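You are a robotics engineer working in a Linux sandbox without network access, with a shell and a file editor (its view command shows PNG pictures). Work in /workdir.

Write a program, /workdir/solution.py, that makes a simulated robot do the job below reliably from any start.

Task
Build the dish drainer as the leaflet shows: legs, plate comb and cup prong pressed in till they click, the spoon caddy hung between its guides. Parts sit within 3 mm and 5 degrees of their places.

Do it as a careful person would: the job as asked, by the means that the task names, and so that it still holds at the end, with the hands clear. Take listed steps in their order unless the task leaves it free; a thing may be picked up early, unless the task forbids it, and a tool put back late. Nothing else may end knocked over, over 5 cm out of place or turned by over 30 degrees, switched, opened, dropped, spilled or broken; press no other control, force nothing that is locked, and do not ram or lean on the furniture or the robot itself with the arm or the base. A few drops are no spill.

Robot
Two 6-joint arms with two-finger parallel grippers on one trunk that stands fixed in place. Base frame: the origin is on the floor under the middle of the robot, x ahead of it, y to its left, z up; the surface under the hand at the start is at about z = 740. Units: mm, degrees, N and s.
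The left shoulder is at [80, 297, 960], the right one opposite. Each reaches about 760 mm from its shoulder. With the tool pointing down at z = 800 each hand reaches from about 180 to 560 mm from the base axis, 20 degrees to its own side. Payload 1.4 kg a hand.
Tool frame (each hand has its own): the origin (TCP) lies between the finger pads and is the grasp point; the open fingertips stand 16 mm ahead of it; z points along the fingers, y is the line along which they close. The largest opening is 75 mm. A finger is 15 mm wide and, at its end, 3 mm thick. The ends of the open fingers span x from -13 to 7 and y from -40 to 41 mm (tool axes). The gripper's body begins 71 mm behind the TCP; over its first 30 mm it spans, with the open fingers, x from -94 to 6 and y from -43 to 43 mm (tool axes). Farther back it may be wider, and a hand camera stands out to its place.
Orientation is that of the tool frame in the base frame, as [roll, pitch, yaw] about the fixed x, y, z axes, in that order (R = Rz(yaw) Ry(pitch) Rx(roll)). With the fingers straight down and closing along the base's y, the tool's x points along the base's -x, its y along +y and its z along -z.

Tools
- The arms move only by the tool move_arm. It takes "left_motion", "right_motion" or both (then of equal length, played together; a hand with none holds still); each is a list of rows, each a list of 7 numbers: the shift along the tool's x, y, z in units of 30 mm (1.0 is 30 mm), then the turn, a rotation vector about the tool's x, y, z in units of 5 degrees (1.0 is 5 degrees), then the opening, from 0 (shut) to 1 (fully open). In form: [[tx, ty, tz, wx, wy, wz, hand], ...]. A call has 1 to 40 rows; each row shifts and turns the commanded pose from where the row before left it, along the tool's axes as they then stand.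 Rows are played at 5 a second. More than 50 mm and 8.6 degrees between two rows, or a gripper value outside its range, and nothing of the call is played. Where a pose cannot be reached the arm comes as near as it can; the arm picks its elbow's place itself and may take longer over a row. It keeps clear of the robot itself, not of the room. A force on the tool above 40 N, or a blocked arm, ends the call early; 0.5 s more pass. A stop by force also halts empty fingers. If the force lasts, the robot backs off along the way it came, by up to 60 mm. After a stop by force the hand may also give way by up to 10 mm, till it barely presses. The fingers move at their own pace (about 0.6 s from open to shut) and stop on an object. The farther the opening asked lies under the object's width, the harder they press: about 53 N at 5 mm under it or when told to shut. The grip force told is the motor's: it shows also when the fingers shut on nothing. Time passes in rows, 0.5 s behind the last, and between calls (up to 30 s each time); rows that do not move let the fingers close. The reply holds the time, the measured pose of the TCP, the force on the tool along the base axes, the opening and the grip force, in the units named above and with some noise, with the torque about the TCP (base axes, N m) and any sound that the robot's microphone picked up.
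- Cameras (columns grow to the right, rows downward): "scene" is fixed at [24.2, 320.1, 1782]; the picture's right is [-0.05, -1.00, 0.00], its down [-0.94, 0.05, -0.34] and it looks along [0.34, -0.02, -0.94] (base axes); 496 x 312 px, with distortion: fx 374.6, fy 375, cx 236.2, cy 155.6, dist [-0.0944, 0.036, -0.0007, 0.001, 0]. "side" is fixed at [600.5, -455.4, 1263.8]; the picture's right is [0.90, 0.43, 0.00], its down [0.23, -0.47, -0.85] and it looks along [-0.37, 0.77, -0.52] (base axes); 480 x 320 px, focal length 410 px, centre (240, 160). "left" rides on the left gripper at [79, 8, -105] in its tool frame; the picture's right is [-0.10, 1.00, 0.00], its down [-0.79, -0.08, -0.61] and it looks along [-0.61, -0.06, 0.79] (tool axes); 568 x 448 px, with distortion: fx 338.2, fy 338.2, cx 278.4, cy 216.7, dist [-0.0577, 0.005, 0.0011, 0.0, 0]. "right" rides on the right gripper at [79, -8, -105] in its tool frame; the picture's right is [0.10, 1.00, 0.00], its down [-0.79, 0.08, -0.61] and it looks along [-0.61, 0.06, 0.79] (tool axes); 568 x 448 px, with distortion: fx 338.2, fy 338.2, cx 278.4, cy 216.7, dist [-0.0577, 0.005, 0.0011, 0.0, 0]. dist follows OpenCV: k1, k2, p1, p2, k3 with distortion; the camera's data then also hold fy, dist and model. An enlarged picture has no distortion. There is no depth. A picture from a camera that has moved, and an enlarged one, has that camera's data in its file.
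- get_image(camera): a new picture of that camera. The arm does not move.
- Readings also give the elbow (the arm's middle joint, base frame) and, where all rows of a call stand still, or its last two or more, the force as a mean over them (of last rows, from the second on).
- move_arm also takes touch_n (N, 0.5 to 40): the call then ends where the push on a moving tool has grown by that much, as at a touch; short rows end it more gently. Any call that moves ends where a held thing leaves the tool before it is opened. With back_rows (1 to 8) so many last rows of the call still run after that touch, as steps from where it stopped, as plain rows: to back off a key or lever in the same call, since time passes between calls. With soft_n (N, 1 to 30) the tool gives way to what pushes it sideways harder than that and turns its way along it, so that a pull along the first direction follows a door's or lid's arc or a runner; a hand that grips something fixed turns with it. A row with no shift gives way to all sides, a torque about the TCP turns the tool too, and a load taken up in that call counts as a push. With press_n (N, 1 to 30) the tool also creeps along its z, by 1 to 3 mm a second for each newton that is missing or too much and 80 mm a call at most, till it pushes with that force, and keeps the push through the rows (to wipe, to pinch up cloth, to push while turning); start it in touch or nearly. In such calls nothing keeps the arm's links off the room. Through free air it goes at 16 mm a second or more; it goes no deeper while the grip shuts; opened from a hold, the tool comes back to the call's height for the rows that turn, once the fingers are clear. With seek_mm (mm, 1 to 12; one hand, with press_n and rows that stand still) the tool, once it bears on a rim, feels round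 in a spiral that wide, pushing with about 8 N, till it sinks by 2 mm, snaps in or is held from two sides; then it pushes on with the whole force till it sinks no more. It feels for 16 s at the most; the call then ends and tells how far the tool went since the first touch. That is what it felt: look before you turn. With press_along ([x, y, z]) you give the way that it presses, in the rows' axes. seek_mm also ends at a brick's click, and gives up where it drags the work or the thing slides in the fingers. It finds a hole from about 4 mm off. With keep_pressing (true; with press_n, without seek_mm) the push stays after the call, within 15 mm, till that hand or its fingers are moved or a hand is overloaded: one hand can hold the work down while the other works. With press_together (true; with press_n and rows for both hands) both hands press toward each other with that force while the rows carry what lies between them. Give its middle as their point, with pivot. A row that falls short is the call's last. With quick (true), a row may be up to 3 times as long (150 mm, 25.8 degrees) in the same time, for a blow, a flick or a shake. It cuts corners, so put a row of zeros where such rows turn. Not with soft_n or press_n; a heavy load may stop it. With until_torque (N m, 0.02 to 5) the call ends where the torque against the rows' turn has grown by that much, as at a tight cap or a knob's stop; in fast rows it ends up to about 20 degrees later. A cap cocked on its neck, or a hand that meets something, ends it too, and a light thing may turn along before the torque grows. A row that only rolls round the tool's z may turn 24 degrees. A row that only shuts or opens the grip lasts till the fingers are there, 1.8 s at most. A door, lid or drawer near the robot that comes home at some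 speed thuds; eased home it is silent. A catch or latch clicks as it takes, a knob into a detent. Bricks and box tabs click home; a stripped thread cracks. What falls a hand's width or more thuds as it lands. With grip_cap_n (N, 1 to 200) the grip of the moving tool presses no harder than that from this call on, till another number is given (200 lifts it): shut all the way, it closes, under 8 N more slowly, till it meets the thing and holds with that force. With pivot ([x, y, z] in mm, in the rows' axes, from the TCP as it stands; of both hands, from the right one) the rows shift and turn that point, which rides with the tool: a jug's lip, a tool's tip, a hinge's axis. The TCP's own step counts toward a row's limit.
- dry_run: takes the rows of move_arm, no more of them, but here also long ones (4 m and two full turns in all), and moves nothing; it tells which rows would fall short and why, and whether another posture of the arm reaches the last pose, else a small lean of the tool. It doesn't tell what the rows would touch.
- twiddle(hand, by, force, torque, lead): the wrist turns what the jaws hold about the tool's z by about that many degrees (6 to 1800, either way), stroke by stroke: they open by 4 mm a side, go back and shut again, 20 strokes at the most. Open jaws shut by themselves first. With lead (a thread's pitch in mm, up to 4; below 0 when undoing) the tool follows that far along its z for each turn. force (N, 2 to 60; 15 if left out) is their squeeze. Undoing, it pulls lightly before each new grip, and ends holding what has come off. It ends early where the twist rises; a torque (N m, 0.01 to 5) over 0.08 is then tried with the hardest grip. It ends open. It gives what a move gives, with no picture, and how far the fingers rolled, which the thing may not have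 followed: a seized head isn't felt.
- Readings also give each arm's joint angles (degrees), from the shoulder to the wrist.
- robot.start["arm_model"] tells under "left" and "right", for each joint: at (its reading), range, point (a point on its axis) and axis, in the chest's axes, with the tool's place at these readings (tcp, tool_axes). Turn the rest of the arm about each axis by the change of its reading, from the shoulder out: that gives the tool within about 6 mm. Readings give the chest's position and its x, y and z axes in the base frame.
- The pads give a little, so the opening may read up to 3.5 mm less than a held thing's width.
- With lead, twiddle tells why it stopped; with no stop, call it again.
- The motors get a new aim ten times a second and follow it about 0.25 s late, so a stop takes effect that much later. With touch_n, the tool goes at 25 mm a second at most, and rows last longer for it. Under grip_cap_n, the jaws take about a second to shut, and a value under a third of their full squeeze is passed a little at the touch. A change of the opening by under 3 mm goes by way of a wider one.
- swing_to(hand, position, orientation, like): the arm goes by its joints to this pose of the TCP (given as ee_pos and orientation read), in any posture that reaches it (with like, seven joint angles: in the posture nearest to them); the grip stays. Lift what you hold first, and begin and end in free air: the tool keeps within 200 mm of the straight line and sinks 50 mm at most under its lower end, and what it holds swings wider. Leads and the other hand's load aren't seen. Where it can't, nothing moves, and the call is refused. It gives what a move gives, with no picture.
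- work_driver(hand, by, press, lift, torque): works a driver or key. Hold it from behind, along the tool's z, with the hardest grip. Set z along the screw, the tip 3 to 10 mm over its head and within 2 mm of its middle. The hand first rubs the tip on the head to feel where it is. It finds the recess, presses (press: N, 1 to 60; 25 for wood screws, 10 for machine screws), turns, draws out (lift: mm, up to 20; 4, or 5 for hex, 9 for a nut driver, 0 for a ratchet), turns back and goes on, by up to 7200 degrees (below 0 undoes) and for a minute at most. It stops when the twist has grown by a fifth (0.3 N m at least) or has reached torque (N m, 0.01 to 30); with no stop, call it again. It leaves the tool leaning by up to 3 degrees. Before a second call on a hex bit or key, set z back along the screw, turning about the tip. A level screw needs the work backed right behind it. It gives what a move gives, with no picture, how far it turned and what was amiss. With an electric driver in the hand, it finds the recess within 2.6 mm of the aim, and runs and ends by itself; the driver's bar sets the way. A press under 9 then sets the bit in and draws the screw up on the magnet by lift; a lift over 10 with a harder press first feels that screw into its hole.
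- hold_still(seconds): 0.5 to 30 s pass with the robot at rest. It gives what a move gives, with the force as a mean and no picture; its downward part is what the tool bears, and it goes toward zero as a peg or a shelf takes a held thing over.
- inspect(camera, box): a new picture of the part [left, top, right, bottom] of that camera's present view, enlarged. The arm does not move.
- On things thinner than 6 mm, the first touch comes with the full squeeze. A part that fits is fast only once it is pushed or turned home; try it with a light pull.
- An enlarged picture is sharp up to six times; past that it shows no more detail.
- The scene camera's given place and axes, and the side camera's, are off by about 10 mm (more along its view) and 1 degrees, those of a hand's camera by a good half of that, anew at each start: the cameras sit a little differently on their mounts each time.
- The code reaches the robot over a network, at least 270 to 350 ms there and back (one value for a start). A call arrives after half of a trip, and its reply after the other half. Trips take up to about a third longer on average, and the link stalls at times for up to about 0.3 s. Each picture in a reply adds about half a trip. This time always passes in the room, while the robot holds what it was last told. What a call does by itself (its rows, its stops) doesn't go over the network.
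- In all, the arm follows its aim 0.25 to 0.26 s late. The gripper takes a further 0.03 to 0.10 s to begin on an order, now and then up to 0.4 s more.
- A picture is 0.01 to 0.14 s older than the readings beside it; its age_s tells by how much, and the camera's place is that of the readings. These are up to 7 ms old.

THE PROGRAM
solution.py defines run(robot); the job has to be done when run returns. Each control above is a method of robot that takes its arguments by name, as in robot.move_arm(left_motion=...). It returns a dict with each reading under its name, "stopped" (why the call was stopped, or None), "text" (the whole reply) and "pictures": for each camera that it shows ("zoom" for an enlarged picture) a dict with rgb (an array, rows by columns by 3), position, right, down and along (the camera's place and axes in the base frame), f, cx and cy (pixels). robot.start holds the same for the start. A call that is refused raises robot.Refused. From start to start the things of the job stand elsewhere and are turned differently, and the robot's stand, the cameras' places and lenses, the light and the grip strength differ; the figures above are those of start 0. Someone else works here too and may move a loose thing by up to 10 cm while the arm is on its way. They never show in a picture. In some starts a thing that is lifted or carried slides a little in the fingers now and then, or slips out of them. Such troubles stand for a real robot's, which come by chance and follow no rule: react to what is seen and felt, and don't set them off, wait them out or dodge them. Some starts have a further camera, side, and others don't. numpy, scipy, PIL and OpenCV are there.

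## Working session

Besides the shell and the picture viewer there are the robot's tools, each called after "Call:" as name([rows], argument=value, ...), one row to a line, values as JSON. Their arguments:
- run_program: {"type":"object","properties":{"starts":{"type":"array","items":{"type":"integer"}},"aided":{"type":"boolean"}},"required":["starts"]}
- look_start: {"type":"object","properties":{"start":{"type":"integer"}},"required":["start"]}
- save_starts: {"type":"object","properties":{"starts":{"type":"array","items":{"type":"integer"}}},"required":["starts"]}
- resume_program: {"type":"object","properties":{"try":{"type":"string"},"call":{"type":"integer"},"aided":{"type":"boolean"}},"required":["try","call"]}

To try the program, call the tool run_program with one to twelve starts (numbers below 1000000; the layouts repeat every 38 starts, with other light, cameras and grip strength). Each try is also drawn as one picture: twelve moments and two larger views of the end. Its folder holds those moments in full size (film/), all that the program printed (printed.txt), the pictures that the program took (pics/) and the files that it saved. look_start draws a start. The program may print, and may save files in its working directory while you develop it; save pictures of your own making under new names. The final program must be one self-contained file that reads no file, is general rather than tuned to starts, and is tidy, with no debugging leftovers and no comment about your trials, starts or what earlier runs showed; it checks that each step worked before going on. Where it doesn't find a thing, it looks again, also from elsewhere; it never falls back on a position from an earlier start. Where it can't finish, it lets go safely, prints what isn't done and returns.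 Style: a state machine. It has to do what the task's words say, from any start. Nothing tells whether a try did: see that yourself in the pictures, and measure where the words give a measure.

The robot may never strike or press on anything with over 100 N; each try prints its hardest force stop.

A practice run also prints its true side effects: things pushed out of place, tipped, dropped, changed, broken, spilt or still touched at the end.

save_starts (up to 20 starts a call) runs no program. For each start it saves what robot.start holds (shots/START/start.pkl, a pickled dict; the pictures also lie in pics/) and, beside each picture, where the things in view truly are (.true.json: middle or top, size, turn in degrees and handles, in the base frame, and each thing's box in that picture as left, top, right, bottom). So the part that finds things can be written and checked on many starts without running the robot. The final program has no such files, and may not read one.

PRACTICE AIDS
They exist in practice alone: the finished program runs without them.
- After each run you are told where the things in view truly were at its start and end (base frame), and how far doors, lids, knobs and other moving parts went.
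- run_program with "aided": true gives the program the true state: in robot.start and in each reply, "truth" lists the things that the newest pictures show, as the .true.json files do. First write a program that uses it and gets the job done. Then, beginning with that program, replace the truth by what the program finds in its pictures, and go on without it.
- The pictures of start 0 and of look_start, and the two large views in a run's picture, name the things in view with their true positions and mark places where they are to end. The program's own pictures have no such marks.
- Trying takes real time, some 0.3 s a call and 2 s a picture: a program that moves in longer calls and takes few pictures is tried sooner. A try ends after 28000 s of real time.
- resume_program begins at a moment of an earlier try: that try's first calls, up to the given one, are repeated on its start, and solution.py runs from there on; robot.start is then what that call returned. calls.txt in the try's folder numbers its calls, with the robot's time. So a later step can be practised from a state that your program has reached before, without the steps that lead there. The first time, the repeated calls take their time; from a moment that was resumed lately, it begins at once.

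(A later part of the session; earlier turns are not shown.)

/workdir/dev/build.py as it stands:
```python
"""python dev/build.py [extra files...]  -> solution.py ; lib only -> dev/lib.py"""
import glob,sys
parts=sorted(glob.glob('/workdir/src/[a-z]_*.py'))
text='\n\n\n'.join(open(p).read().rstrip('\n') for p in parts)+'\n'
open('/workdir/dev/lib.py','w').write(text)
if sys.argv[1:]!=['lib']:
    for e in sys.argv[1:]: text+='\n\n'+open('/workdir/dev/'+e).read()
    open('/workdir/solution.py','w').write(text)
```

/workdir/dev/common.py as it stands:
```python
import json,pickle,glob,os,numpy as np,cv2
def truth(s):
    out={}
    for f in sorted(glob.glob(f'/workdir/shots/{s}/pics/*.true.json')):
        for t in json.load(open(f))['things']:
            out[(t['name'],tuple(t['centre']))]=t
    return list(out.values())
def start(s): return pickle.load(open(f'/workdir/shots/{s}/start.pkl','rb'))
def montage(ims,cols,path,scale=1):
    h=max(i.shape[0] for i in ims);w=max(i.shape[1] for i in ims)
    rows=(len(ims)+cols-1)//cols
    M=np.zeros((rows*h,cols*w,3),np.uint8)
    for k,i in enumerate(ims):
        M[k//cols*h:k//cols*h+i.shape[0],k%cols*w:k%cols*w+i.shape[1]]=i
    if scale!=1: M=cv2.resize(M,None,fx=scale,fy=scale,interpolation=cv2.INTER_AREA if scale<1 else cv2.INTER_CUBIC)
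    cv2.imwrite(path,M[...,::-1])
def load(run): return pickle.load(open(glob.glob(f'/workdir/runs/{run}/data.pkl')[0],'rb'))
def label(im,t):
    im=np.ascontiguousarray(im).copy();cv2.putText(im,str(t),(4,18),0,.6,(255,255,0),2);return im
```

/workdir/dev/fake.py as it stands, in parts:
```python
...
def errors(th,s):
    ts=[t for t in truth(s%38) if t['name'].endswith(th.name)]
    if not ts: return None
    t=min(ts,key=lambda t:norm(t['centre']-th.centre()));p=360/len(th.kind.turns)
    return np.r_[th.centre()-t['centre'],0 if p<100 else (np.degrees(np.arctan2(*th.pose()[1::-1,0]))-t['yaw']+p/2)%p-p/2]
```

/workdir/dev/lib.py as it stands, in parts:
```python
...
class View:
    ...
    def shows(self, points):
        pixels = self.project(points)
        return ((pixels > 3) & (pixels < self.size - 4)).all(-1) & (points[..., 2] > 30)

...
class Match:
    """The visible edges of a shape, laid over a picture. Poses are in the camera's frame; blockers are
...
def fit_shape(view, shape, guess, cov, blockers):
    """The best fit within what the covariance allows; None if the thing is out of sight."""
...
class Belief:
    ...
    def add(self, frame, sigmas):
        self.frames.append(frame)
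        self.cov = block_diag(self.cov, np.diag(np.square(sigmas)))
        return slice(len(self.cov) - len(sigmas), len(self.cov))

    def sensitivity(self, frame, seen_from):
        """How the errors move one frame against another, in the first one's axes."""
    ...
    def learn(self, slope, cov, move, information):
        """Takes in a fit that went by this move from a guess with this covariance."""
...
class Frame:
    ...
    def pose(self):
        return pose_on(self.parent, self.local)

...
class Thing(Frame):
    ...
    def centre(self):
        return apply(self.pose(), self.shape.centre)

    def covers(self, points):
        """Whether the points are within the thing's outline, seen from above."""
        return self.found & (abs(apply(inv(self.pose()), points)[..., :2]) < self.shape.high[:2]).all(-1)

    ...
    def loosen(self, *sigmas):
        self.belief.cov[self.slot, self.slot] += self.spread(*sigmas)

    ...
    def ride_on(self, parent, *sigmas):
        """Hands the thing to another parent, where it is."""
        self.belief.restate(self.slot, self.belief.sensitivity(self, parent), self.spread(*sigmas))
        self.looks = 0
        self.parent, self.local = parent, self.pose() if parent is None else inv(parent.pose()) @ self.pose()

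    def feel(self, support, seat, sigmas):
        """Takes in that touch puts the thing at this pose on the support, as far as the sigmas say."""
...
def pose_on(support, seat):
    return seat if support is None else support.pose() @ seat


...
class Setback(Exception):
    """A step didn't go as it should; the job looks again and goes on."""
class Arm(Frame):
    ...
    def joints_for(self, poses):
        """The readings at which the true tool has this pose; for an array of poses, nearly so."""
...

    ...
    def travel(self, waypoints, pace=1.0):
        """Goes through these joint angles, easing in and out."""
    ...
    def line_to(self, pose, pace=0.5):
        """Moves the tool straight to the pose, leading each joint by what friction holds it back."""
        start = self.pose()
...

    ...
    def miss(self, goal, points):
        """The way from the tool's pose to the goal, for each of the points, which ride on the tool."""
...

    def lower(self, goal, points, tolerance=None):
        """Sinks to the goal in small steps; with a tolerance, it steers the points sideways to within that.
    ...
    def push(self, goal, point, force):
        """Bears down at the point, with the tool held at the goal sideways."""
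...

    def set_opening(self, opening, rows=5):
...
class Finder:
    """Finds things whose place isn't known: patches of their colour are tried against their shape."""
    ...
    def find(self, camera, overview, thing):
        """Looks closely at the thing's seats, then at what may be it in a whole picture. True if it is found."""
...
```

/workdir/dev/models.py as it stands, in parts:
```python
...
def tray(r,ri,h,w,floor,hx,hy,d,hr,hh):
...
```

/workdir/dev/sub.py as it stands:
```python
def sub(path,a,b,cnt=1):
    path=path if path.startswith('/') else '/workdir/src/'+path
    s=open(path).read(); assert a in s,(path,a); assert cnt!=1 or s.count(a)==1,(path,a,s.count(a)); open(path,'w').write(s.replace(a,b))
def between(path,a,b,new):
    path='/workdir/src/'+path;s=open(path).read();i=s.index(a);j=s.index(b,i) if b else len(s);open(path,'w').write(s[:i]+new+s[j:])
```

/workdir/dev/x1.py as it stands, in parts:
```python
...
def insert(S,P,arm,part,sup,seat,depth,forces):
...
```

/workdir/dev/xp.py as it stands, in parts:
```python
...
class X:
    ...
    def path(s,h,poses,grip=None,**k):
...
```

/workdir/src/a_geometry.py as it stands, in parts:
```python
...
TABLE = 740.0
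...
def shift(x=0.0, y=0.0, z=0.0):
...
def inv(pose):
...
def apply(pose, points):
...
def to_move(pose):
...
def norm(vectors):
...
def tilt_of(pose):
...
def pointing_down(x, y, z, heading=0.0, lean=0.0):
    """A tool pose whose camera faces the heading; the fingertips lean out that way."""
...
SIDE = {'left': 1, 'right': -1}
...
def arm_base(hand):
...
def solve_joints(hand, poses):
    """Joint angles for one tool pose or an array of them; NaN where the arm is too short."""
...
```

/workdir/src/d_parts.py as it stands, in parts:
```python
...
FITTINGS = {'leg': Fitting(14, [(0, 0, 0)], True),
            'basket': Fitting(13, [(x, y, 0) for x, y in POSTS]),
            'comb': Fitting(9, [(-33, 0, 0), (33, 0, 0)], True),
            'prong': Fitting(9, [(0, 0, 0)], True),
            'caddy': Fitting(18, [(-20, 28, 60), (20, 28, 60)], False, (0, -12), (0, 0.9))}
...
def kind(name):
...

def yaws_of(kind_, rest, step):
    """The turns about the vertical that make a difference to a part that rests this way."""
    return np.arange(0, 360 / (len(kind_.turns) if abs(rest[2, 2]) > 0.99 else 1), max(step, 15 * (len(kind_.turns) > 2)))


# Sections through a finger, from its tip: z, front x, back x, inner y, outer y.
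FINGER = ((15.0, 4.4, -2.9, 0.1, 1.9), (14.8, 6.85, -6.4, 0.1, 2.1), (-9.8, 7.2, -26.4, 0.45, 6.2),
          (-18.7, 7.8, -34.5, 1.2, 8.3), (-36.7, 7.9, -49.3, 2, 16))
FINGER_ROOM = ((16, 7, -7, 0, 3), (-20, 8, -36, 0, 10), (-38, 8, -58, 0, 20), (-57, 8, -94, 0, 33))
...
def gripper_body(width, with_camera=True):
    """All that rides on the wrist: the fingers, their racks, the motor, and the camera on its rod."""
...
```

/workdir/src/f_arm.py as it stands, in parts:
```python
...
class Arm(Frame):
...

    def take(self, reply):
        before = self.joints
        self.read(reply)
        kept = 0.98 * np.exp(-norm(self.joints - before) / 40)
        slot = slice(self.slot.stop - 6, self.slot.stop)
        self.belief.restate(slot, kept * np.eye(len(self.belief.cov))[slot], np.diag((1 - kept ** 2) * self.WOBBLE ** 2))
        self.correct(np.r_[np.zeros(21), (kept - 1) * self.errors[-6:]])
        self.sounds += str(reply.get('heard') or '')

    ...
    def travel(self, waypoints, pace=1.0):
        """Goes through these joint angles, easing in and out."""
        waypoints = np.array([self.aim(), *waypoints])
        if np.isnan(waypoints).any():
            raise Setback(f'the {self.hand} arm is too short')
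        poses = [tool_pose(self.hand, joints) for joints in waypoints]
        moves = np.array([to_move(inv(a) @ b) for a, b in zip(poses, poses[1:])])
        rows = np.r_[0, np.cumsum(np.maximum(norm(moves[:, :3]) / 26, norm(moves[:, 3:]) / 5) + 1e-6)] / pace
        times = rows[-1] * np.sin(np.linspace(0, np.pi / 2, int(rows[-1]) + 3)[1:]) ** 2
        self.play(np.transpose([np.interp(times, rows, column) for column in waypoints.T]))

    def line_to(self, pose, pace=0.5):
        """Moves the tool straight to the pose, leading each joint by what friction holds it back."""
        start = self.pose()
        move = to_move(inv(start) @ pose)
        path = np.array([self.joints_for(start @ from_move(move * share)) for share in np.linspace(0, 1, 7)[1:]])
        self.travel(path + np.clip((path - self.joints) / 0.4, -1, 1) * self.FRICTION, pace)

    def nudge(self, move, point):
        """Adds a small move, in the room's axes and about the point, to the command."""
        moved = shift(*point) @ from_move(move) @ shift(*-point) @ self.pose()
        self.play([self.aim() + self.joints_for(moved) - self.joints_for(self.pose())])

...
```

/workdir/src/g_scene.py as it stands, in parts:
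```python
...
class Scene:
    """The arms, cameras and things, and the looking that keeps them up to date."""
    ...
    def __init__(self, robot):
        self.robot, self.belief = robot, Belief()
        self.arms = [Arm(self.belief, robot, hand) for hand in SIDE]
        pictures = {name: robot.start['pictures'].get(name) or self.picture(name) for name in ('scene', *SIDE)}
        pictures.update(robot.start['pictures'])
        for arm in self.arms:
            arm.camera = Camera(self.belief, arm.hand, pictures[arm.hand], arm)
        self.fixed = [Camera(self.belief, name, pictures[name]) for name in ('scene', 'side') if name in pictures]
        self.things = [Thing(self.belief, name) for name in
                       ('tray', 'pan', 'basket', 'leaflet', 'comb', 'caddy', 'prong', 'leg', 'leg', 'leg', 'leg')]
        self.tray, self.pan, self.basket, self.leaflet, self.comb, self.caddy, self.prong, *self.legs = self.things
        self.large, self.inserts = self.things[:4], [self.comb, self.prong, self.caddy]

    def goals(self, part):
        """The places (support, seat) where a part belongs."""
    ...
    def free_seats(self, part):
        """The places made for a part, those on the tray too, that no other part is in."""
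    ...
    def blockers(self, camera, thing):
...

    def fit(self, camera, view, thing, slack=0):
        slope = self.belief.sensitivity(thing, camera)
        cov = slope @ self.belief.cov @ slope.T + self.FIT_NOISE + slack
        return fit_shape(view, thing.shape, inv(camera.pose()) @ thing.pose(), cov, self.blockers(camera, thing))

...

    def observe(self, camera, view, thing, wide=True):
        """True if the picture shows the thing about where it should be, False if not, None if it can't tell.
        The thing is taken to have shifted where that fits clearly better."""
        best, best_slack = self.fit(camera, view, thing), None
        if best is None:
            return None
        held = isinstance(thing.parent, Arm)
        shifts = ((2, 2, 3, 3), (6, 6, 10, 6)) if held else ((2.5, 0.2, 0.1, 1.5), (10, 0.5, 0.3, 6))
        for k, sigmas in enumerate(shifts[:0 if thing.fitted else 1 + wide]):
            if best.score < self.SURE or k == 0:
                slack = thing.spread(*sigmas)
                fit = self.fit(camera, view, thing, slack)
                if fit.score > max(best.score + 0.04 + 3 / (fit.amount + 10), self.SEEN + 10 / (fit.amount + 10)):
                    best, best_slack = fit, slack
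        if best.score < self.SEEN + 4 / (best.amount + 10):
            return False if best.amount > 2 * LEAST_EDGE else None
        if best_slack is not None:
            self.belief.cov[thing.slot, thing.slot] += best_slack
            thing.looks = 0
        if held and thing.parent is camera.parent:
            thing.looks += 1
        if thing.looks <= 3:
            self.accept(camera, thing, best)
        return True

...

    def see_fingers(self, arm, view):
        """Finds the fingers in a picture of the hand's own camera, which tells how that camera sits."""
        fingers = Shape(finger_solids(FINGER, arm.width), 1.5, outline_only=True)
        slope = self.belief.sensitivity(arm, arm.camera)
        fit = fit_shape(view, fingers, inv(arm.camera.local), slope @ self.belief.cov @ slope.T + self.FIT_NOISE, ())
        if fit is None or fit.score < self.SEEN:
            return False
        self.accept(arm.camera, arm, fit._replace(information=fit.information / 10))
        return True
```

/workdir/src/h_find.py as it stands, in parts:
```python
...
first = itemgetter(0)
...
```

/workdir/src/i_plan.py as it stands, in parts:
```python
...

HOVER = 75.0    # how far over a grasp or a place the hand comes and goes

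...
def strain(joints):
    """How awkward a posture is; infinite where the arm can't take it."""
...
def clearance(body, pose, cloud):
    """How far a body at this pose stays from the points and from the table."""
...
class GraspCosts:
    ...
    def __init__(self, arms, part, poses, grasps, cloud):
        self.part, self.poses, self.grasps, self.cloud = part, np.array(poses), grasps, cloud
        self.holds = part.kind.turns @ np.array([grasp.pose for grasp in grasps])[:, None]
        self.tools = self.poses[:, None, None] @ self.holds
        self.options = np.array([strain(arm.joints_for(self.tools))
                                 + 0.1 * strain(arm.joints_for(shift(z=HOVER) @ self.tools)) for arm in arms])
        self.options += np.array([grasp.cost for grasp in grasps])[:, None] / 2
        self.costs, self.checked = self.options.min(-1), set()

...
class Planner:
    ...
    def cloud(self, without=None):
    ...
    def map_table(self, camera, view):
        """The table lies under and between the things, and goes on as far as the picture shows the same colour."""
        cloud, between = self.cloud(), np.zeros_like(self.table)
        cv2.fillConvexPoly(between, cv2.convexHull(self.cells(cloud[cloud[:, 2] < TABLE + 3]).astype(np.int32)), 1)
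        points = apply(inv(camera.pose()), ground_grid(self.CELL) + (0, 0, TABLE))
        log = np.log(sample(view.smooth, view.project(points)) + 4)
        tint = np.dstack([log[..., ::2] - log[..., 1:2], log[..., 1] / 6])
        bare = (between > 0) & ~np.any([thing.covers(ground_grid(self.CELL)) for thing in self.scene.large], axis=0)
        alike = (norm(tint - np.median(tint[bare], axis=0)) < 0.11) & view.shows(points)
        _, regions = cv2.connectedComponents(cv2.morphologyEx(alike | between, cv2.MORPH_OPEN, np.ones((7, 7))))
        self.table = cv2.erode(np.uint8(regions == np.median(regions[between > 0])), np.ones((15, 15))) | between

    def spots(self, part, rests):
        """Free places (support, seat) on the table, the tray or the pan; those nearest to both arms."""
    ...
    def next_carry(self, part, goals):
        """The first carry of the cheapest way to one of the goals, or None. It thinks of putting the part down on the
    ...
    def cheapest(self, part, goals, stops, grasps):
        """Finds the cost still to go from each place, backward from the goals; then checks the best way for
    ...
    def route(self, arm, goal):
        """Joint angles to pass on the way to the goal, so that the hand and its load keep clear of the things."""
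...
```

View /tmp/m.jpg

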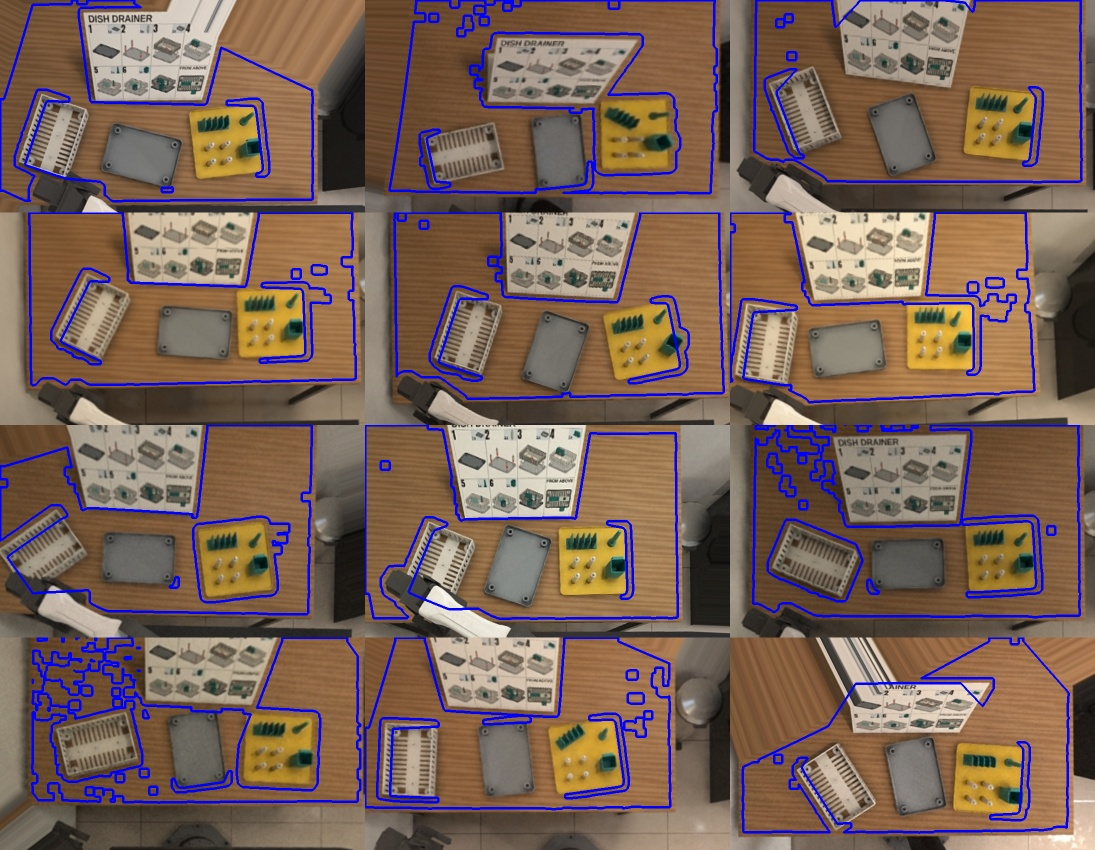

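```bash
cd /workdir/dev; python - <<'EOF'
from sub import *
sub('i_plan.py',"        self.table = cv2.erode(np.uint8(regions == np.median(regions[between > 0])), np.ones((15, 15))) | between\n",
"""        whole = cv2.morphologyEx(np.uint8(regions == np.median(regions[between > 0])), cv2.MORPH_CLOSE, np.ones((25, 25)),
                                 borderValue=0)
        self.table = cv2.erode(whole, np.ones((15, 15))) | between
""")
sub('i_plan.py',"tint = np.dstack([log[..., ::2] - log[..., 1:2], log[..., 1] / 6])","tint = cv2.blur(np.dstack([log[..., ::2] - log[..., 1:2], log[..., 1] / 5]), (3, 3))")
between('d_parts.py','def yaws_of','# Sections through','''def yaws_of(kind_, rest, step):
    """The turns about the vertical that make a difference to a thing that rests this way."""
    if kind_.name == 'leaflet':
        return np.arange(-135, -44, step)       # it faces its reader
    return np.arange(0, 360 / (len(kind_.turns) if abs(rest[2, 2]) > 0.99 else 1), step)


''')
EOF
cat > ../src/j_job.py <<'EOF'
# -------------------------------------------------------------------------------------------------------- the job

class Job:
    """The state machine. Each state is a method that returns the next state; a Setback leads to `recover`.

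    survey -> calibrate -> choose -> approach -> grip -> carry -> seat [-> press] -> release -> choose ... -> finish
    """

    MOST_SETBACKS = 8       # with one part
    PRESS_FORCES = (4, 8, 12, 15, 18, 21, 23)
    # Where a part is tried, beside its seat as seen, when it doesn't go in.
    OFFSETS = [(0, 0)] * 2 + [(radius * np.cos(angle), radius * np.sin(angle)) for radius, turn in ((2.4, 0), (4.2, 0.5))
                              for angle in (np.array([0, 3, 1, 4, 2, 5]) + turn) * np.pi / 3]

    def __init__(self, robot):
        self.robot, self.scene = robot, Scene(robot)
        self.finder, self.planner = Finder(self.scene), Planner(self.scene)
        self.overview = self.part = self.plan = self.arm = None
        self.calibrated, self.setbacks = False, Counter()

    def run(self):
        state = self.survey
        while state is not None:
            try:
                state = state()
            except (Setback, self.robot.Refused) as trouble:
                print(f'{state.__name__}: {trouble}')
                self.setbacks[self.part] += 1
                over = self.setbacks[self.part] - self.MOST_SETBACKS
                state = self.recover if over <= 0 else self.finish if over < 4 else None
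        missing = [part.name for part in self.scene.parts if not part.fitted]
        print('Not fitted: ' + ', '.join(missing) if missing else 'The dish drainer is built.')

    # ---- states

    def survey(self):
        """With the hands out of the way, checks on the things that are known and finds the others."""
        scene = self.scene
        for arm in scene.arms[::-1]:
            self.park(arm)
        for thing in scene.things:
            if thing.found and not isinstance(thing.parent, Arm) and not scene.confirm(thing):
                thing.found = False
        for camera in scene.fixed:
            view = scene.view(camera)
            self.overview = self.overview or view
            self.finder.find_missing(camera, view)
        return self.search

    def search(self):
        """Looks with the hands' cameras for what the fixed ones didn't find."""
        scene = self.scene
        for arm, x, y, heading in SEARCH_VIEWS:
            arm = scene.arms[arm]
            if scene.missing() and not arm.held and self.face(arm, (x, y, TABLE), heading, 420):
                view = scene.view(arm.camera)
                scene.observe_all(arm.camera, view)
                self.finder.find_missing(arm.camera, view)
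        if scene.missing():
            raise Setback('not found: ' + ', '.join(thing.name for thing in scene.missing()))
        return self.choose if self.calibrated else self.calibrate

    def calibrate(self):
        """Each hand looks at its own fingers and at the things from several sides, which tells its arm's errors."""
        scene = self.scene
        left, right = scene.arms
        for arm, tour in ((right, (scene.tray, scene.tray, scene.tray, scene.pan)),
                          (left, (scene.basket, scene.pan, scene.pan, scene.tray))):
            for thing, heading, opening in zip(tour, (0, 50, -50, 0), (20, 75, 45, 45)):
                arm.opening = opening
                if self.face(arm, thing.centre(), heading, 340):
                    view = scene.view(arm.camera)
                    scene.see_fingers(arm, view)
                    scene.observe_all(arm.camera, view)
        self.planner.map_table(scene.fixed[0], self.overview)
        self.calibrated = True
        return self.choose

    def choose(self):
        """Takes the leaflet's next step."""
        scene = self.scene
        todo = [arm.held for arm in scene.arms if arm.held] or [part for part in scene.parts if not part.fitted]
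        if not todo:
            return self.finish
        self.part = min([part for part in todo if part.kind is todo[0].kind],
                        key=lambda part: norm(part.centre() - arm_base('left')))
        self.replan()
        return self.carry if self.arm.held else self.approach

    def approach(self):
        """Brings the open fingers round the part, looking on the way that it is still there."""
        arm, part, grasp = self.arm, self.part, self.plan.grasp

        def goal(height=0.0):
            return shift(z=height) @ part.pose() @ grasp.pose

        arm.opening = grasp.opening
        planned = part.centre()
        self.go(arm, goal(HOVER))
        for height in (45, 12):
            if not self.look(part) or norm(part.centre() - planned) > 15:
                raise Setback(f'the {part.name} is not where it was')
            arm.line_to(shift(*arm.miss(goal(), (0, 0, 0))[:2]) @ arm.pose())
            arm.line_to(goal(height))
        self.look(part)
        if not arm.lower(goal(), [(0, 0, 0)], 1.2) and abs(arm.miss(goal(), (0, 0, 0))[2]) > 4:
            raise Setback(f'the fingers do not get down to the {part.name}')
        return self.grip

    def grip(self):
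        arm, part = self.arm, self.part
        arm.set_opening(0, 6)
        if not max(self.plan.grasp.width - 5, 0.8) < arm.width < self.plan.grasp.width + 4:
            raise Setback(f'the fingers shut to {arm.width} mm on the {part.name}')
        self.scene.jostled(part.parent)
        part.ride_on(arm, 1.5, 0.4, 2, 2)
        arm.held, part.fitted = part, False
        arm.rise(HOVER)
        self.check_hold()
        return self.carry

    def carry(self):
        """Takes the part over its place, which is chosen anew for the way it really sits in the hand."""
        self.replan()
        self.go(self.arm, self.tool_at(HOVER + self.fitting().depth, self.fitting().aside))
        planned = self.tool_at(0)
        self.check_hold()
        support = self.plan.support
        if support and self.look(support) is False:
            raise Setback(f'the {support.name} is not where it was')
        if norm(self.tool_at(0)[:3, 3] - planned[:3, 3]) > 15:
            return self.carry
        return self.seat if self.plan.final or self.part.name == 'leg' and tilt_of(self.plan.seat) < 1 else self.set_down

    def set_down(self):
        """Puts the part down where one of the hands can take it on."""
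        arm = self.arm
        arm.line_to(self.tool_at(14))
        self.check_hold()
        arm.lower(self.tool_at(3), self.feet(), 2.5)
        arm.lower(self.tool_at(-6), self.feet())
        if self.height() > 6:
            raise Setback(f'the {self.part.name} does not come down')
        return self.release

    def seat(self):
        """Lowers the part into its seat by sight. Where it comes to bear beside that, it is lifted and tried again."""
        arm, part, fitting = self.arm, self.part, self.fitting()
        depth = fitting.depth
        for height in (depth + 28, depth + 12):
            arm.line_to(self.tool_at(height, fitting.aside))
            self.check_hold(closely=True)
        for offset in self.OFFSETS:
            arm.lower(self.tool_at(depth + 8, offset), self.feet(), 1.0)
            self.check_hold(closely=True)
            offset = np.add(offset, fitting.snug)
            arm.lower(self.tool_at(depth + 1.5, offset), self.feet(), 0.7 + norm(fitting.snug))
            arm.lower(self.tool_at(-3, offset), self.feet())
            self.check_hold(closely=True)
            if self.height() < (depth - 3 if fitting.clicks else 3):
                return self.press if fitting.clicks and self.plan.final else self.release
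            arm.line_to(self.tool_at(depth + 22))
            arm.line_to(self.tool_at(depth + 12))
            self.scene.jostled(self.plan.support)
        raise Setback(f'the {part.name} does not go in')

    def press(self):
        """Presses harder and harder till the part clicks."""
        arm, part, plan = self.arm, self.part, self.plan
        part.feel(plan.support, plan.seat, (0.5, 0.5, 30, 30, 30, 30))
        arm.sounds = ''
        for force in self.PRESS_FORCES:
            arm.push(self.tool_at(0), part.pose()[:3, 3], force)
            if 'snap' in arm.sounds or 'click' in arm.sounds:
                part.feel(plan.support, plan.seat, (0.3, 0.3, 0.5, 1, 1, 30))
                return self.release
        raise Setback(f'the {part.name} does not click')

    def release(self):
        """Eases off, lets go, and looks that the part stays as it should."""
        arm, part, plan = self.arm, self.part, self.plan
        arm.push(arm.pose(), part.centre(), 1)
        self.let_go(arm)
        part.ride_on(plan.support, 1.5, 1, 2, 1.5)
        part.feel(plan.support, plan.seat, (1, 1, 1.5, 1, 1, 1) if plan.final else (30, 30, 0.5, 0.5, 0.5, 30))
        self.scene.jostled(plan.support)
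        arm.rise(HOVER)
        if not self.look(part):
            raise Setback(f'the {part.name} did not stay where it was put')
        if plan.final:
            off = to_move(inv(plan.seat) @ part.local)
            if norm(off[:3]) > 3 or norm(off[3:5]) > 4:
                raise Setback(f'the {part.name} sits {norm(off[:3]):.0f} mm off')
            part.feel(plan.support, plan.seat, np.full(6, 0.2))
            part.fitted = True
        return self.choose

    def recover(self):
        """Gets the hands clear, keeping what they hold well; the survey then shows how things stand."""
        for arm in self.scene.arms:
            if arm.held and arm.width < max(self.plan.grasp.width - 6, 0.8):
                arm.held.ride_on(None, 0, 0, 0, 0)
                arm.held.found, arm.held = False, None
            if not arm.held and arm.opening < 1:
                self.let_go(arm)
            if arm.pose()[2, 3] < TABLE + 200:
                arm.rise(HOVER)
        return self.survey

    def finish(self):
        """Puts down whatever is still held and takes the hands away."""
        for arm in self.scene.arms:
            if arm.held:
                self.part, self.arm = arm.held, arm
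                self.plan = self.planner.cheapest(arm.held, self.planner.spots(arm.held, arm.held.kind.rests), [], arm.held.kind.grasps)
                self.let_go(arm)
                arm.rise(HOVER)
            self.park(arm)
        return None

    # ---- what the states share

    def replan(self):
        part, scene = self.part, self.scene
        goals = [place for place in scene.free_seats(part) if place[0] is not scene.tray]
        if part.name == 'leg':
            goals = [max(goals, key=lambda goal: norm(pose_on(*goal)[:3, 3] - arm_base('right')))]
        plan = self.planner.next_carry(part, goals)
        if plan is None:
            raise Setback(f'no way to take the {part.name} to its place')
        self.plan, self.arm = plan, plan.arm

    def fitting(self):
        return FITTINGS[self.part.name]

    def tool_at(self, height, offset=(0, 0)):
        """The tool's pose that has the held part this high over its place."""
        return shift(z=height) @ pose_on(self.plan.support, self.plan.seat) @ shift(*offset) @ inv(self.part.local)

    def feet(self):
        return apply(self.part.local, self.fitting().feet)

    def height(self):
        return -self.arm.miss(self.tool_at(0), self.feet())[:, 2].min()

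    def look(self, thing):
        """Looks with the working hand's camera; tells whether that thing was seen."""
        return self.scene.observe_all(self.arm.camera, self.scene.view(self.arm.camera), thing)

    def check_hold(self, closely=False):
        """Sees how the part sits in the hand, and against what lies under it."""
        scene, part, camera = self.scene, self.part, self.arm.camera
        if self.look(part) is False:
            raise Setback(f'the {part.name} is not in the hand as it should be')
        if closely:
            scene.observe_all(camera, scene.view(camera, self.tool_at(0) @ part.local @ (0, 0, 20, 1), 40), part)

    def let_go(self, arm):
        arm.set_opening(min(arm.width + 12, 75))
        arm.held = None

    def go(self, arm, pose):
        for other in self.scene.arms:
            if other is not arm:
                self.park(other)
        arm.travel(self.planner.route(arm, arm.joints_near(pose)))

    def park(self, arm):
        side = SIDE[arm.hand]
        joints = solve_joints(arm.hand, pointing_down(95, 520 * side, 980, 80 * side, 10))
        if not arm.held and abs(joints - arm.joints).max() > 5:
            arm.travel(self.planner.route(arm, joints))

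    def face(self, arm, point, heading, distance):
        """Brings the hand's camera to look at the point from a safe height. False if the arm can't."""
        dx, dy, _ = point - arm_base(arm.hand)
        for lean in range(0, 60, 5):
            tool = pointing_down(0, 0, 0, np.degrees(np.arctan2(dy, dx)) + heading, lean)
            camera = tool @ arm.camera.local
            tool = shift(*point - apply(camera, (0, -distance / 4, distance))) @ tool
            if np.isfinite(strain(arm.joints_for(tool))) and clearance(gripper_body(75), tool, self.planner.cloud()) > 35:
                self.go(arm, tool)
                return True
        return False


SEARCH_VIEWS = [(1, 480, -200, 0), (1, 420, 0, 0), (1, 550, -300, 40), (1, 350, -200, -30), (1, 620, -100, -30),
                (0, 480, 550, 0), (0, 480, 250, 0), (0, 420, 0, 0), (0, 400, 680, -30), (0, 620, 400, 30), (0, 330, 300, 0)]


def run(robot):
    Job(robot).run()
EOF
```

```text
(no output)
```

```bash
cd /workdir/dev; python - <<'EOF'
from sub import *
between('g_scene.py','    def look(','    def see_fingers','''    def observe_all(self, camera, view, target=None):
        """Observes all that a picture shows, a held thing first, then by how much shows of each. Small things other
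        than the target are sought only near their places. Tells whether the target was seen."""
        def rank(thing):
            shown = view.shows(apply(inv(camera.pose()) @ thing.pose(), thing.shape.cloud)).mean()
            return isinstance(thing.parent, Arm), shown * thing.shape.radius

        seen = {}
        for thing in sorted((thing for thing in self.things if thing.found and thing is not self.leaflet), key=rank, reverse=True):
            wide = thing is target or thing in self.large
            if wide or np.trace(self.doubt(camera, thing)[:3, :3]) < 150:
                seen[thing] = self.observe(camera, view, thing, wide)
        return seen.get(target, False)

    def confirm(self, thing):
        """False if the fixed cameras show that the thing isn't where it should be."""
        verdict = True
        for camera in self.fixed:
            seen = self.observe(camera, self.view(camera, thing.centre(), thing.shape.radius + 20), thing)
            if seen:
                return True
            verdict &= seen is None
        return verdict

    def missing(self):
        return [thing for thing in self.things if not thing.found and thing is not self.leaflet]

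    def jostled(self, thing):
        """Allows for a touch having shifted the thing, and with it what it stands on, a little."""
        while thing and thing.parent:
            thing = thing.parent
        if thing:
            thing.loosen(0.7, 0, 0, 0.3)

''')
between('g_scene.py','    def fit(','    def observe(','''    def doubt(self, camera, frame):
        """The covariance of a frame's pose as the camera sees it."""
        slope = self.belief.sensitivity(frame, camera)
        return slope @ self.belief.cov @ slope.T + self.FIT_NOISE

    def fit(self, camera, view, thing, slack=0):
        return fit_shape(view, thing.shape, inv(camera.pose()) @ thing.pose(), self.doubt(camera, thing) + slack,
                         self.blockers(camera, thing))

    def accept(self, camera, frame, fit):
        move = to_move(inv(frame.pose()) @ camera.pose() @ fit.pose)
        self.belief.learn(self.belief.sensitivity(frame, camera), self.doubt(camera, frame), move, fit.information)

''')
between('g_scene.py','        slope = self.belief.sensitivity(arm, arm.camera)',None,'''        fit = fit_shape(view, fingers, inv(arm.camera.local), self.doubt(arm.camera, arm), ())
        if fit is not None and fit.score > self.SEEN:
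            self.accept(arm.camera, arm, fit._replace(information=fit.information / 2))
''')
sub('g_scene.py',"[self.comb, self.prong, self.caddy]\n","[self.comb, self.prong, self.caddy]\n        self.parts = self.legs + [self.basket] + self.inserts       # in the leaflet's order\n")
sub('g_scene.py',"('tray', 'pan', 'basket', 'leaflet',","('tray', 'basket', 'pan', 'leaflet',")
sub('g_scene.py',"self.tray, self.pan, self.basket, self.leaflet,","self.tray, self.basket, self.pan, self.leaflet,")
open('/workdir/src/h_find.py','a').write('''
    def find_missing(self, camera, overview):
        scene = self.scene
        for thing in scene.things:
            if not thing.found and self.find(camera, overview, thing):
                if thing not in scene.large and thing.parent is None and scene.tray.covers(thing.centre()):
                    thing.ride_on(scene.tray, 0, 0, 0, 0)
''')
sub('f_arm.py','    def take(','''    def joints_near(self, pose):
        """The same for one pose, which is drawn in where the arm would be too straight to feel forces."""
        inward = (arm_base(self.hand) - pose[:3, 3]) * (1, 1, 0)
        for way in range(0, 80, 2):
            joints = self.joints_for(shift(*way * inward / norm(inward)) @ pose)
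            if joints[2] > 33:
                return joints
        raise Setback(f'the {self.hand} arm is too short')

    def take(''')
sub('f_arm.py','path = np.array([self.joints_for(start','path = np.array([self.joints_near(start')
sub('f_arm.py','    def nudge(','''    def rise(self, height):
        self.line_to(shift(z=height) @ self.pose())

    def nudge(''')
sub('f_arm.py','''        if np.isnan(waypoints).any():
            raise Setback(f'the {self.hand} arm is too short')
''','')
sub('i_plan.py','HOVER = 75.0','HOVER = 90.0')
sub('i_plan.py','shift(z=HOVER) @ self.tools','shift(z=60) @ self.tools')
sub('j_job.py','self.tool_at(HOVER + self.fitting().depth, self.fitting().aside)','self.tool_at(HOVER, self.fitting().aside)')
sub('j_job.py','self.tool_at(0) @ part.local @ (0, 0, 20, 1), 40)','apply(pose_on(self.plan.support, self.plan.seat), self.fitting().feet).mean(0) + (0, 0, 20), part.shape.radius)')
sub('j_job.py','''            arm.line_to(shift(*arm.miss(goal(), (0, 0, 0))[:2]) @ arm.pose())
''','')
between('j_job.py','    def finish','    # ---- what','''    def finish(self):
        """Takes the hands away; one that still holds something lowers it onto what is below first."""
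        for arm in self.scene.arms:
            if arm.held:
                while arm.lower(shift(z=-40) @ arm.pose(), [(0, 0, 0)]):
                    pass
                self.let_go(arm)
                arm.rise(HOVER)
            self.park(arm)
        return None

''')
EOF
cat > dbg.py <<'EOF'
# ---- development wrapper: records calls, draws fits
import pickle as _pk, os as _os, time as _time, traceback as _tb
np.set_printoptions(precision=1, suppress=True, linewidth=200)
def _pack(r):
    if not isinstance(r,dict) or not r.get('pictures'): return r
    return dict(r,pictures={k:dict(p,rgb=cv2.imencode('.png',p['rgb'])[1]) for k,p in r['pictures'].items()})
class Rec:
    def __init__(s, robot):
        s._r=robot; s.start=robot.start; s.Refused=robot.Refused; s.log=[]; s.truth=[]; s.t=0
    def __getattr__(s, name):
        f=getattr(s._r,name)
        def g(**k):
            if len(s.log)>1500: raise SystemError('too many calls')
            try: r=f(**k)
            except s.Refused as e: s.log.append((name,k,str(e))); LOG('REFUSED',name,e); raise
            s.log.append((name,k,_pack(r)));s.t=r.get('time',s.t)
            if 'pictures' not in r or not r['pictures']:
                x={a:b for a,b in r.items() if not a.startswith(('left','right','chest','stopped in','stops so')) and a not in('text','time','pictures','truth') and b}
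                if x: LOG('  EXTRA',x)
            else: s.truth=r.get('truth') or []
            return r
        return g
_REC=None; _LOG=[]; _OV={}; _SUM=[]; _J=[]
def LOG(*a): _LOG.append('[%d] '%len(_REC.log)+' '.join(str(round(x,2) if isinstance(x,float) else x) for x in a))
def _draw(S,camera,view,shape,pose,ok,bl,name):
    n=len(_REC.log)
    if _OV.get('v') is not view: _OV.update(v=view,im=cv2.resize(view.rgb,None,fx=2,fy=2,interpolation=cv2.INTER_CUBIC))
    im=_OV['im'];m=Match(view,shape,pose,bl)
    for q in ((m.pixels[m.weight>.1]+.5)*2-.5).round().astype(int): im[q[1],q[0]]=im[q[1],q[0]+1]=(0,0,255) if ok else (255,0,0)
    cv2.imwrite('ov_%03d.jpg'%n,im[...,::-1],[1,88])
def _true(th):
    ts=[t for t in _REC.truth if t['name'].endswith(th.name)]
    return min(ts,key=lambda t:norm(t['centre']-th.centre())) if ts else None
def _terr(th):
    t=_true(th);return '' if t is None else th.centre()-t['centre']
_obs=Scene.observe
def _observe(S,camera,view,thing,*a,**k):
    before=inv(camera.pose())@thing.pose();fits=[];f0=S.fit
    def fit(*a,**k):
        f=f0(*a,**k);fits.append(f);return f
    S.fit=fit
    try: r=_obs(S,camera,view,thing,*a,**k)
    finally: del S.fit
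    if fits[0] is not None:
        now=inv(camera.pose())@thing.pose()
        LOG('   see',camera.name,thing.name+'*'*isinstance(thing.parent,Arm),{True:'ok',False:'NO',None:'??'}[r],' '.join('%.2f/%d'%(f.score,f.amount) for f in fits if f),to_move(inv(before)@now),'T',_terr(thing))
        _draw(S,camera,view,thing.shape,now,r,S.blockers(camera,thing),thing.name)
    return r
Scene.observe=_observe
def _wrap(cls,name,pre=None,post=None):
    f=getattr(cls,name)
    def g(s,*a,**k):
        if pre: pre(s,*a,**k)
        r=f(s,*a,**k)
        if post: post(s,r,*a,**k)
        return r
    g.__name__=name;setattr(cls,name,g)
def _state(name):
    def pre(s):
        LOG('STATE',name,s.part and s.part.name,'t=%.0f'%_REC.t);_J[:]=[s]
        if name=='approach': _SUM.append(' %s:%s'%(s.part.name[:3],s.arm.hand[0]))
        if name in('set_down','recover'): _SUM.append({'set_down':'_','recover':'!'}[name])
        if name=='release': LOG('  height',s.height())
    _wrap(Job,name,pre)
for _n in 'survey search calibrate choose approach grip carry set_down seat press release recover finish verify'.split():
    if hasattr(Job,_n): _state(_n)
_wrap(Job,'replan',post=lambda s,r:LOG('PLAN',s.part.name,s.arm.hand,s.plan.cost,'lean',180-tilt_of(s.plan.grasp.pose),s.plan.grasp.pose[:3,3],'w',s.plan.grasp.width,s.plan.final,pose_on(s.plan.support,s.plan.seat)[:3,3]))
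def _lowered(a,r,goal,points,tol=None):
    m=a.miss(goal,points);LOG('  lower',r,tol,'miss',m.mean(0),'max',norm(m[:,:2]).max(),'rot',to_move(goal@inv(a.pose()))[3:],'F',a.force,'h',_J[0].height() if a.held else '')
    if tol is None and a.held and _J[0].plan.final: _SUM.append('(%.0f)'%_J[0].height())
_wrap(Arm,'lower',post=_lowered)
_wrap(Arm,'nudge',pre=lambda a,m,p:setattr(a,'_p',a.pose()),post=lambda a,r,m,p:LOG('      nudge',m,'went',apply(a.pose()@inv(a._p),p)-p,'F',a.force))
_wrap(Arm,'push',post=lambda a,r,g,p,f:(LOG('  push',f,'miss',a.miss(g,(0,0,0)),'F',a.force,a.sounds),f>2 and 'snap' in a.sounds and _SUM.append('*%d'%f)))
_wrap(Arm,'set_opening',post=lambda a,r,*x:LOG('  width',a.width,a.force))
_wrap(Finder,'rate',post=lambda s,r,c,v,th,g:r.worth>0 and LOG('   rate',c.name,th.name,r.worth))
_wrap(Finder,'find',post=lambda s,r,c,v,th:LOG('FIND',c.name,th.name,r,th.centre(),tilt_of(th.pose())))
_wrap(Setback,'__init__',pre=lambda s,t:LOG('SETBACK',t))
_run=run
def run(robot):
    global _REC
    _REC=Rec(robot);t=_time.time();c=_time.process_time()
    try: _run(_REC)
    except Exception: print(_tb.format_exc()[-900:]); LOG(_tb.format_exc())
    finally:
        open('log.txt','w').write('\n'.join(_LOG)+'\n')
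        if not _os.environ.get('REPLAY'): _pk.dump(dict(start=robot.start,log=_REC.log),open('rec.pkl','wb'))
        print(''.join(_SUM),'| wall %.0f cpu %.0f'%(_time.time()-t,_time.process_time()-c))
EOF
sed -i 's/MOST_SETBACKS = 8/MOST_SETBACKS = 3/' ../src/j_job.py; python build.py dbg.py; python -c "import sys;sys.path.insert(0,'..');import solution"
```

```text
(no output)
```

Call:
run_program(starts=[38,39,41], aided=true)

```text
start 38: the program ran to its end; ended at 984 s after 993 calls; force stops 0; side effects: none; picture: runs/015_start38/film.png
truly, at the start (base frame, mm): drainer drip pan middle [364.0, 339.0, 751.0], turned -105.0 degrees; drainer basket middle [432.0, 677.0, 772.0], turned 161.0 degrees; spoon caddy middle [381.0, -71.0, 782.0], turned -84.0 degrees; drainer leg middle [330.0, 74.0, 784.0], turned 96.0 degrees; drainer leg middle [337.0, 15.0, 784.0], turned 96.0 degrees; drainer leg middle [390.0, 81.0, 784.0], turned 96.0 degrees; drainer leg middle [397.0, 21.0, 784.0], turned 96.0 degrees; plate comb middle [483.0, 56.0, 771.0], turned -84.0 degrees; cup prong middle [497.0, -63.0, 787.0], turned 96.0 degrees; yellow parts tray middle [419.0, 4.0, 750.0], turned -84.0 degrees; drainer leaflet middle [680.0, 310.0, 873.0], turned -90.0 degrees
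truly, at the end (base frame, mm): drainer drip pan middle [360.0, 254.0, 757.0], turned -144.0 degrees; drainer basket middle [432.0, 677.0, 772.0], turned 161.0 degrees; spoon caddy middle [381.0, -71.0, 782.0], turned -84.0 degrees; drainer leg middle [494.0, 266.0, 793.0], turned 97.0 degrees; drainer leg middle [308.0, 131.0, 797.0], turned 80.0 degrees; drainer leg middle [412.0, 379.0, 788.0], turned 111.0 degrees; drainer leg middle [226.0, 244.0, 793.0], turned 110.0 degrees; plate comb middle [483.0, 56.0, 771.0], turned -84.0 degrees; cup prong middle [497.0, -63.0, 787.0], turned 96.0 degrees
press: the leg does not click
search: not found: pan, leg, leg, leg
search: not found: pan, leg, leg, leg
search: not found: pan, leg, leg, leg
Not fitted: leg, basket, comb, prong, caddy
 leg:l(13)(1)*12 leg:l(1)*12 leg:l(1)*8 leg:l(1)!!!(180) | wall 1917 cpu 266

start 39: the program ran to its end; ended at 1230 s after 1037 calls; force stops 0; side effects: none; picture: runs/015_start39/film.png
truly, at the start (base frame, mm): drainer drip pan middle [405.0, 130.0, 751.0], turned 7.0 degrees; drainer basket middle [396.0, 508.0, 772.0], turned 103.0 degrees; spoon caddy middle [445.0, -232.0, 782.0], turned -153.0 degrees; drainer leg middle [393.0, -91.0, 784.0], turned 92.0 degrees; drainer leg middle [395.0, -151.0, 784.0], turned 92.0 degrees; drainer leg middle [453.0, -89.0, 784.0], turned 92.0 degrees; drainer leg middle [455.0, -149.0, 784.0], turned 92.0 degrees; plate comb middle [537.0, -110.0, 771.0], turned 63.0 degrees; cup prong middle [548.0, -241.0, 787.0], turned 92.0 degrees; yellow parts tray middle [476.0, -168.0, 750.0], turned -88.0 degrees
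truly, at the end (base frame, mm): drainer drip pan middle [404.0, 130.0, 751.0], turned 7.0 degrees; drainer basket middle [404.0, 130.0, 844.0], turned 7.0 degrees; spoon caddy middle [445.0, -232.0, 782.0], turned -153.0 degrees; drainer leg middle [511.0, 213.0, 787.0], turned 127.0 degrees; drainer leg middle [282.0, 187.0, 787.0], turned 126.0 degrees; drainer leg middle [527.0, 74.0, 787.0], turned 112.0 degrees; plate comb middle [340.0, 246.0, 775.0], turned 7.0 degrees; cup prong middle [548.0, -241.0, 787.0], turned 92.0 degrees
approach: the comb is not where it was
carry: the basket is not where it was
search: not found: basket, leg, leg, leg
search: not found: basket, pan, leg, leg, leg, leg
Not fitted: comb, prong, caddy
 leg:l(1)*12 leg:l(1)*12 leg:r(2)*12 leg:r(2)*12 bas:l(0) com:r! com:l!!(126)(124) | wall 2101 cpu 327

start 41: the program ran to its end; ended at 657 s after 578 calls; force stops 0; side effects: none; picture: runs/015_start41/film.png
truly, at the start (base frame, mm): drainer drip pan middle [530.0, 148.0, 751.0], turned -96.0 degrees; drainer basket middle [591.0, 546.0, 772.0], turned -27.0 degrees; spoon caddy middle [521.0, -227.0, 782.0], turned -89.0 degrees; drainer leg middle [485.0, -78.0, 784.0], turned 91.0 degrees; drainer leg middle [486.0, -138.0, 784.0], turned 91.0 degrees; drainer leg middle [545.0, -77.0, 784.0], turned 91.0 degrees; drainer leg middle [546.0, -137.0, 784.0], turned 91.0 degrees; plate comb middle [635.0, -111.0, 771.0], turned -89.0 degrees; cup prong middle [637.0, -231.0, 787.0], turned 91.0 degrees; yellow parts tray middle [566.0, -157.0, 750.0], turned -89.0 degrees
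truly, at the end (base frame, mm): drainer drip pan middle [409.0, 95.0, 757.0], turned -112.0 degrees; drainer basket middle [591.0, 546.0, 772.0], turned -27.0 degrees; spoon caddy middle [521.0, -228.0, 782.0], turned -89.0 degrees; drainer leg middle [517.0, 177.0, 790.0], turned 113.0 degrees; drainer leg middle [388.0, 229.0, 788.0], turned 113.0 degrees; drainer leg middle [431.0, -36.0, 798.0], turned 78.0 degrees; drainer leg middle [546.0, -137.0, 784.0], turned 91.0 degrees; plate comb middle [635.0, -111.0, 771.0], turned -89.0 degrees; cup prong middle [637.0, -231.0, 787.0], turned 91.0 degrees
press: stopped in row 4 (left hand): the arm was blocked; the commanded pose is now the measured one
carry: the tray is not where it was
search: not found: pan, leg, leg
search: not found: pan, leg, leg
Not fitted: leg, leg, basket, comb, prong, caddy
 leg:l(2)*8 leg:l(1)*12 leg:l(-0)!!! | wall 1249 cpu 107
```

```bash
cd /workdir; grep -v "nudge\|   see\|   rate" runs/015_start39/log.txt | cut -c1-150 | head -75; grep -c . runs/015_start39/calls.txt; awk '{print $4}' runs/015_start39/calls.txt | sort | uniq -c
```

```text
[0] STATE survey None t=0
[4] FIND scene tray True [ 467.7 -178.5  750. ] 0.0
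[8] FIND scene basket True [396.2 494.8 772. ] 0.01
[13] FIND scene pan True [400.4 121.6 751. ] 0.02
[18] FIND scene leaflet True [649.  194.4 872.5] 0.06
[20] FIND scene comb True [ 529.2 -121.   771.5] 0.03
[21] FIND scene caddy True [ 437.4 -242.7  781.5] 0.01
[24] FIND scene prong False [ 0.   0.  43.5] 0.0
[27] FIND scene leg True [ 385.9 -100.8  785.8] 0.11
[39] FIND scene leg True [445.3 -99.4 785.9] 0.37
[50] FIND scene leg True [ 446.9 -159.3  785.6] 0.28
[60] FIND scene leg True [ 387.  -161.   785.3] 0.26
[62] FIND side prong True [ 531.6 -256.3  787.5] 0.01
[62] STATE search None t=11
[62] STATE calibrate None t=11
[79] STATE choose None t=114
[79] PLAN leg left 0.11 lean 18.0 [ 0.  0. 46.] w 19 True [504.2 202.9 747.6]
[79] STATE approach leg t=114
[90]   lower True 1.2 miss [0.1 0.1 0.2] max 0.09 rot [-0.3 -0.2  0. ] F [-1.   0.3 -0.8] h 
[90] STATE grip leg t=128
[91]   width 17.6 [-0.9  1.5  0.4]
[93] STATE carry leg t=134
[93] PLAN leg left 0.02 lean 17.97 [ 0.2  0.2 45.6] w 18 True [504.5 202.9 747.7]
[96] STATE seat leg t=139
[107]   lower True 1.0 miss [ 0.4 -0.5  1.6] max 0.64 rot [-0.2 -0.2 -0. ] F [-1.6 -0.3  0. ] h 20.36
[110]   lower True 0.7 miss [ 0.4 -0.1 -0.4] max 0.37 rot [-0.1 -0.3  0.1] F [-0.8  0.2  0.2] h 15.94
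[118]   lower False None miss [-1.   0.7 -4.3] max 1.26 rot [-0.1 -0.1  0. ] F [-2.  -0.1  5.5] h 1.35
[120] STATE press leg t=164
[121]   push 4 miss [-1.1 -0.  -1.6] F [-1.3  0.1  4.4] 
[122]   push 8 miss [-1.8  0.  -1.9] F [-0.6 -0.1  8.5] 
[123]   EXTRA {'heard': 'snap'}
[123]   push 12 miss [-2.   0.9 -1.7] F [-0.2  0.  10.2] snap
[123] STATE release leg t=170
[123]   height 0.38
[124]   push 1 miss [ 0.2 -0.   0.3] F [-2.3  0.4 -1.2] snap
[125]   width 29.6 [-1.3  0.6 -0. ]
[127] STATE choose leg t=176
[127] PLAN leg left 0.44 lean 25.0 [ 0.  0. 46.] w 19 True [519.3  63.2 747.6]
[127] STATE approach leg t=176
[137]   lower True 1.2 miss [ 1.2 -0.1  0.2] max 1.16 rot [-0.1  0.2  0. ] F [-0.2  0.6  1.6] h 
[137] STATE grip leg t=192
[138]   width 17.6 [-1.6  1.6  0.8]
[140] STATE carry leg t=198
[140] PLAN leg left 0.05 lean 25.02 [-1.3 -1.2 45.6] w 18 True [519.5  63.2 747.5]
[143] STATE seat leg t=201
[151]   lower True 1.0 miss [ 0.2  0.9 -0.5] max 0.96 rot [-0.1 -0.1  0. ] F [-0.6 -0.4  0.1] h 22.49
[156]   lower True 0.7 miss [-0.3 -0.6  0.1] max 0.67 rot [ 0.1  0.1 -0.2] F [0.3 0.6 1.2] h 15.44
[163]   lower False None miss [-0.6  0.5 -4.3] max 0.77 rot [ 0.2  0.2 -0.1] F [-1.2  0.   3.8] h 1.28
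[165] STATE press leg t=224
[166]   push 4 miss [-0.3  0.9 -1.6] F [-1.5 -0.1  3.6] 
[167]   push 8 miss [-0.2  1.5 -1.7] F [-0.1  0.2  8.2] 
[168]   EXTRA {'heard': 'snap'}
[168]   push 12 miss [-0.2  1.6 -1.1] F [ 0.8  0.3 12.8] snap
[168] STATE release leg t=231
[168]   height 0.41
[169]   push 1 miss [-0.2 -0.3  0. ] F [-1.  -0.2 -0.1] snap
[170]   width 29.6 [-0.   0.3 -0. ]
[172] STATE choose leg t=238
[172] PLAN leg right 0.23 lean 18.0 [ 0.  0. 46.] w 19 True [276.  177.8 747.9]
[172] STATE approach leg t=238
[183]   lower True 1.2 miss [ 0.4 -0.3  0.3] max 0.54 rot [-0.   0.1 -0.1] F [1.1 0.7 0.8] h 
[183] STATE grip leg t=264
[184]   width 17.4 [-0.1 -0.3  0.7]
[186] STATE carry leg t=269
[186] PLAN leg right 0.24 lean 18.26 [ 0.6 -0.9 44.5] w 17 True [276.2 178.5 747.9]
[189] STATE seat leg t=275
[197]   lower True 1.0 miss [0.4 0.6 0.7] max 0.73 rot [ 0.  0. -0.] F [-2.9 -5.7  0. ] h 21.28
[208]   lower True 0.7 miss [-0.2 -0.5  2.3] max 0.57 rot [ 0.2  0.  -0. ] F [-0.5 -1.1  0.9] h 13.21
[216]   lower False None miss [-0.2  0.1 -5.4] max 0.22 rot [ 0.1 -0.   0.1] F [0.6 2.3 6.9] h 2.37
[218] STATE press leg t=306
[219]   push 4 miss [ 0.8 -0.  -2.3] F [-1.7 -2.4  2.4] 
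[220]   push 8 miss [ 0.2 -0.3 -3.2] F [-1.9 -3.8  6.8] 
[221]   EXTRA {'heard': 'snap'}
[221]   push 12 miss [-0.9 -0.8 -3.6] F [ 1.6  2.2 12.7] snap
[221] STATE release leg t=313
1037
    123 get_image
    684 inspect
    230 move_arm
```

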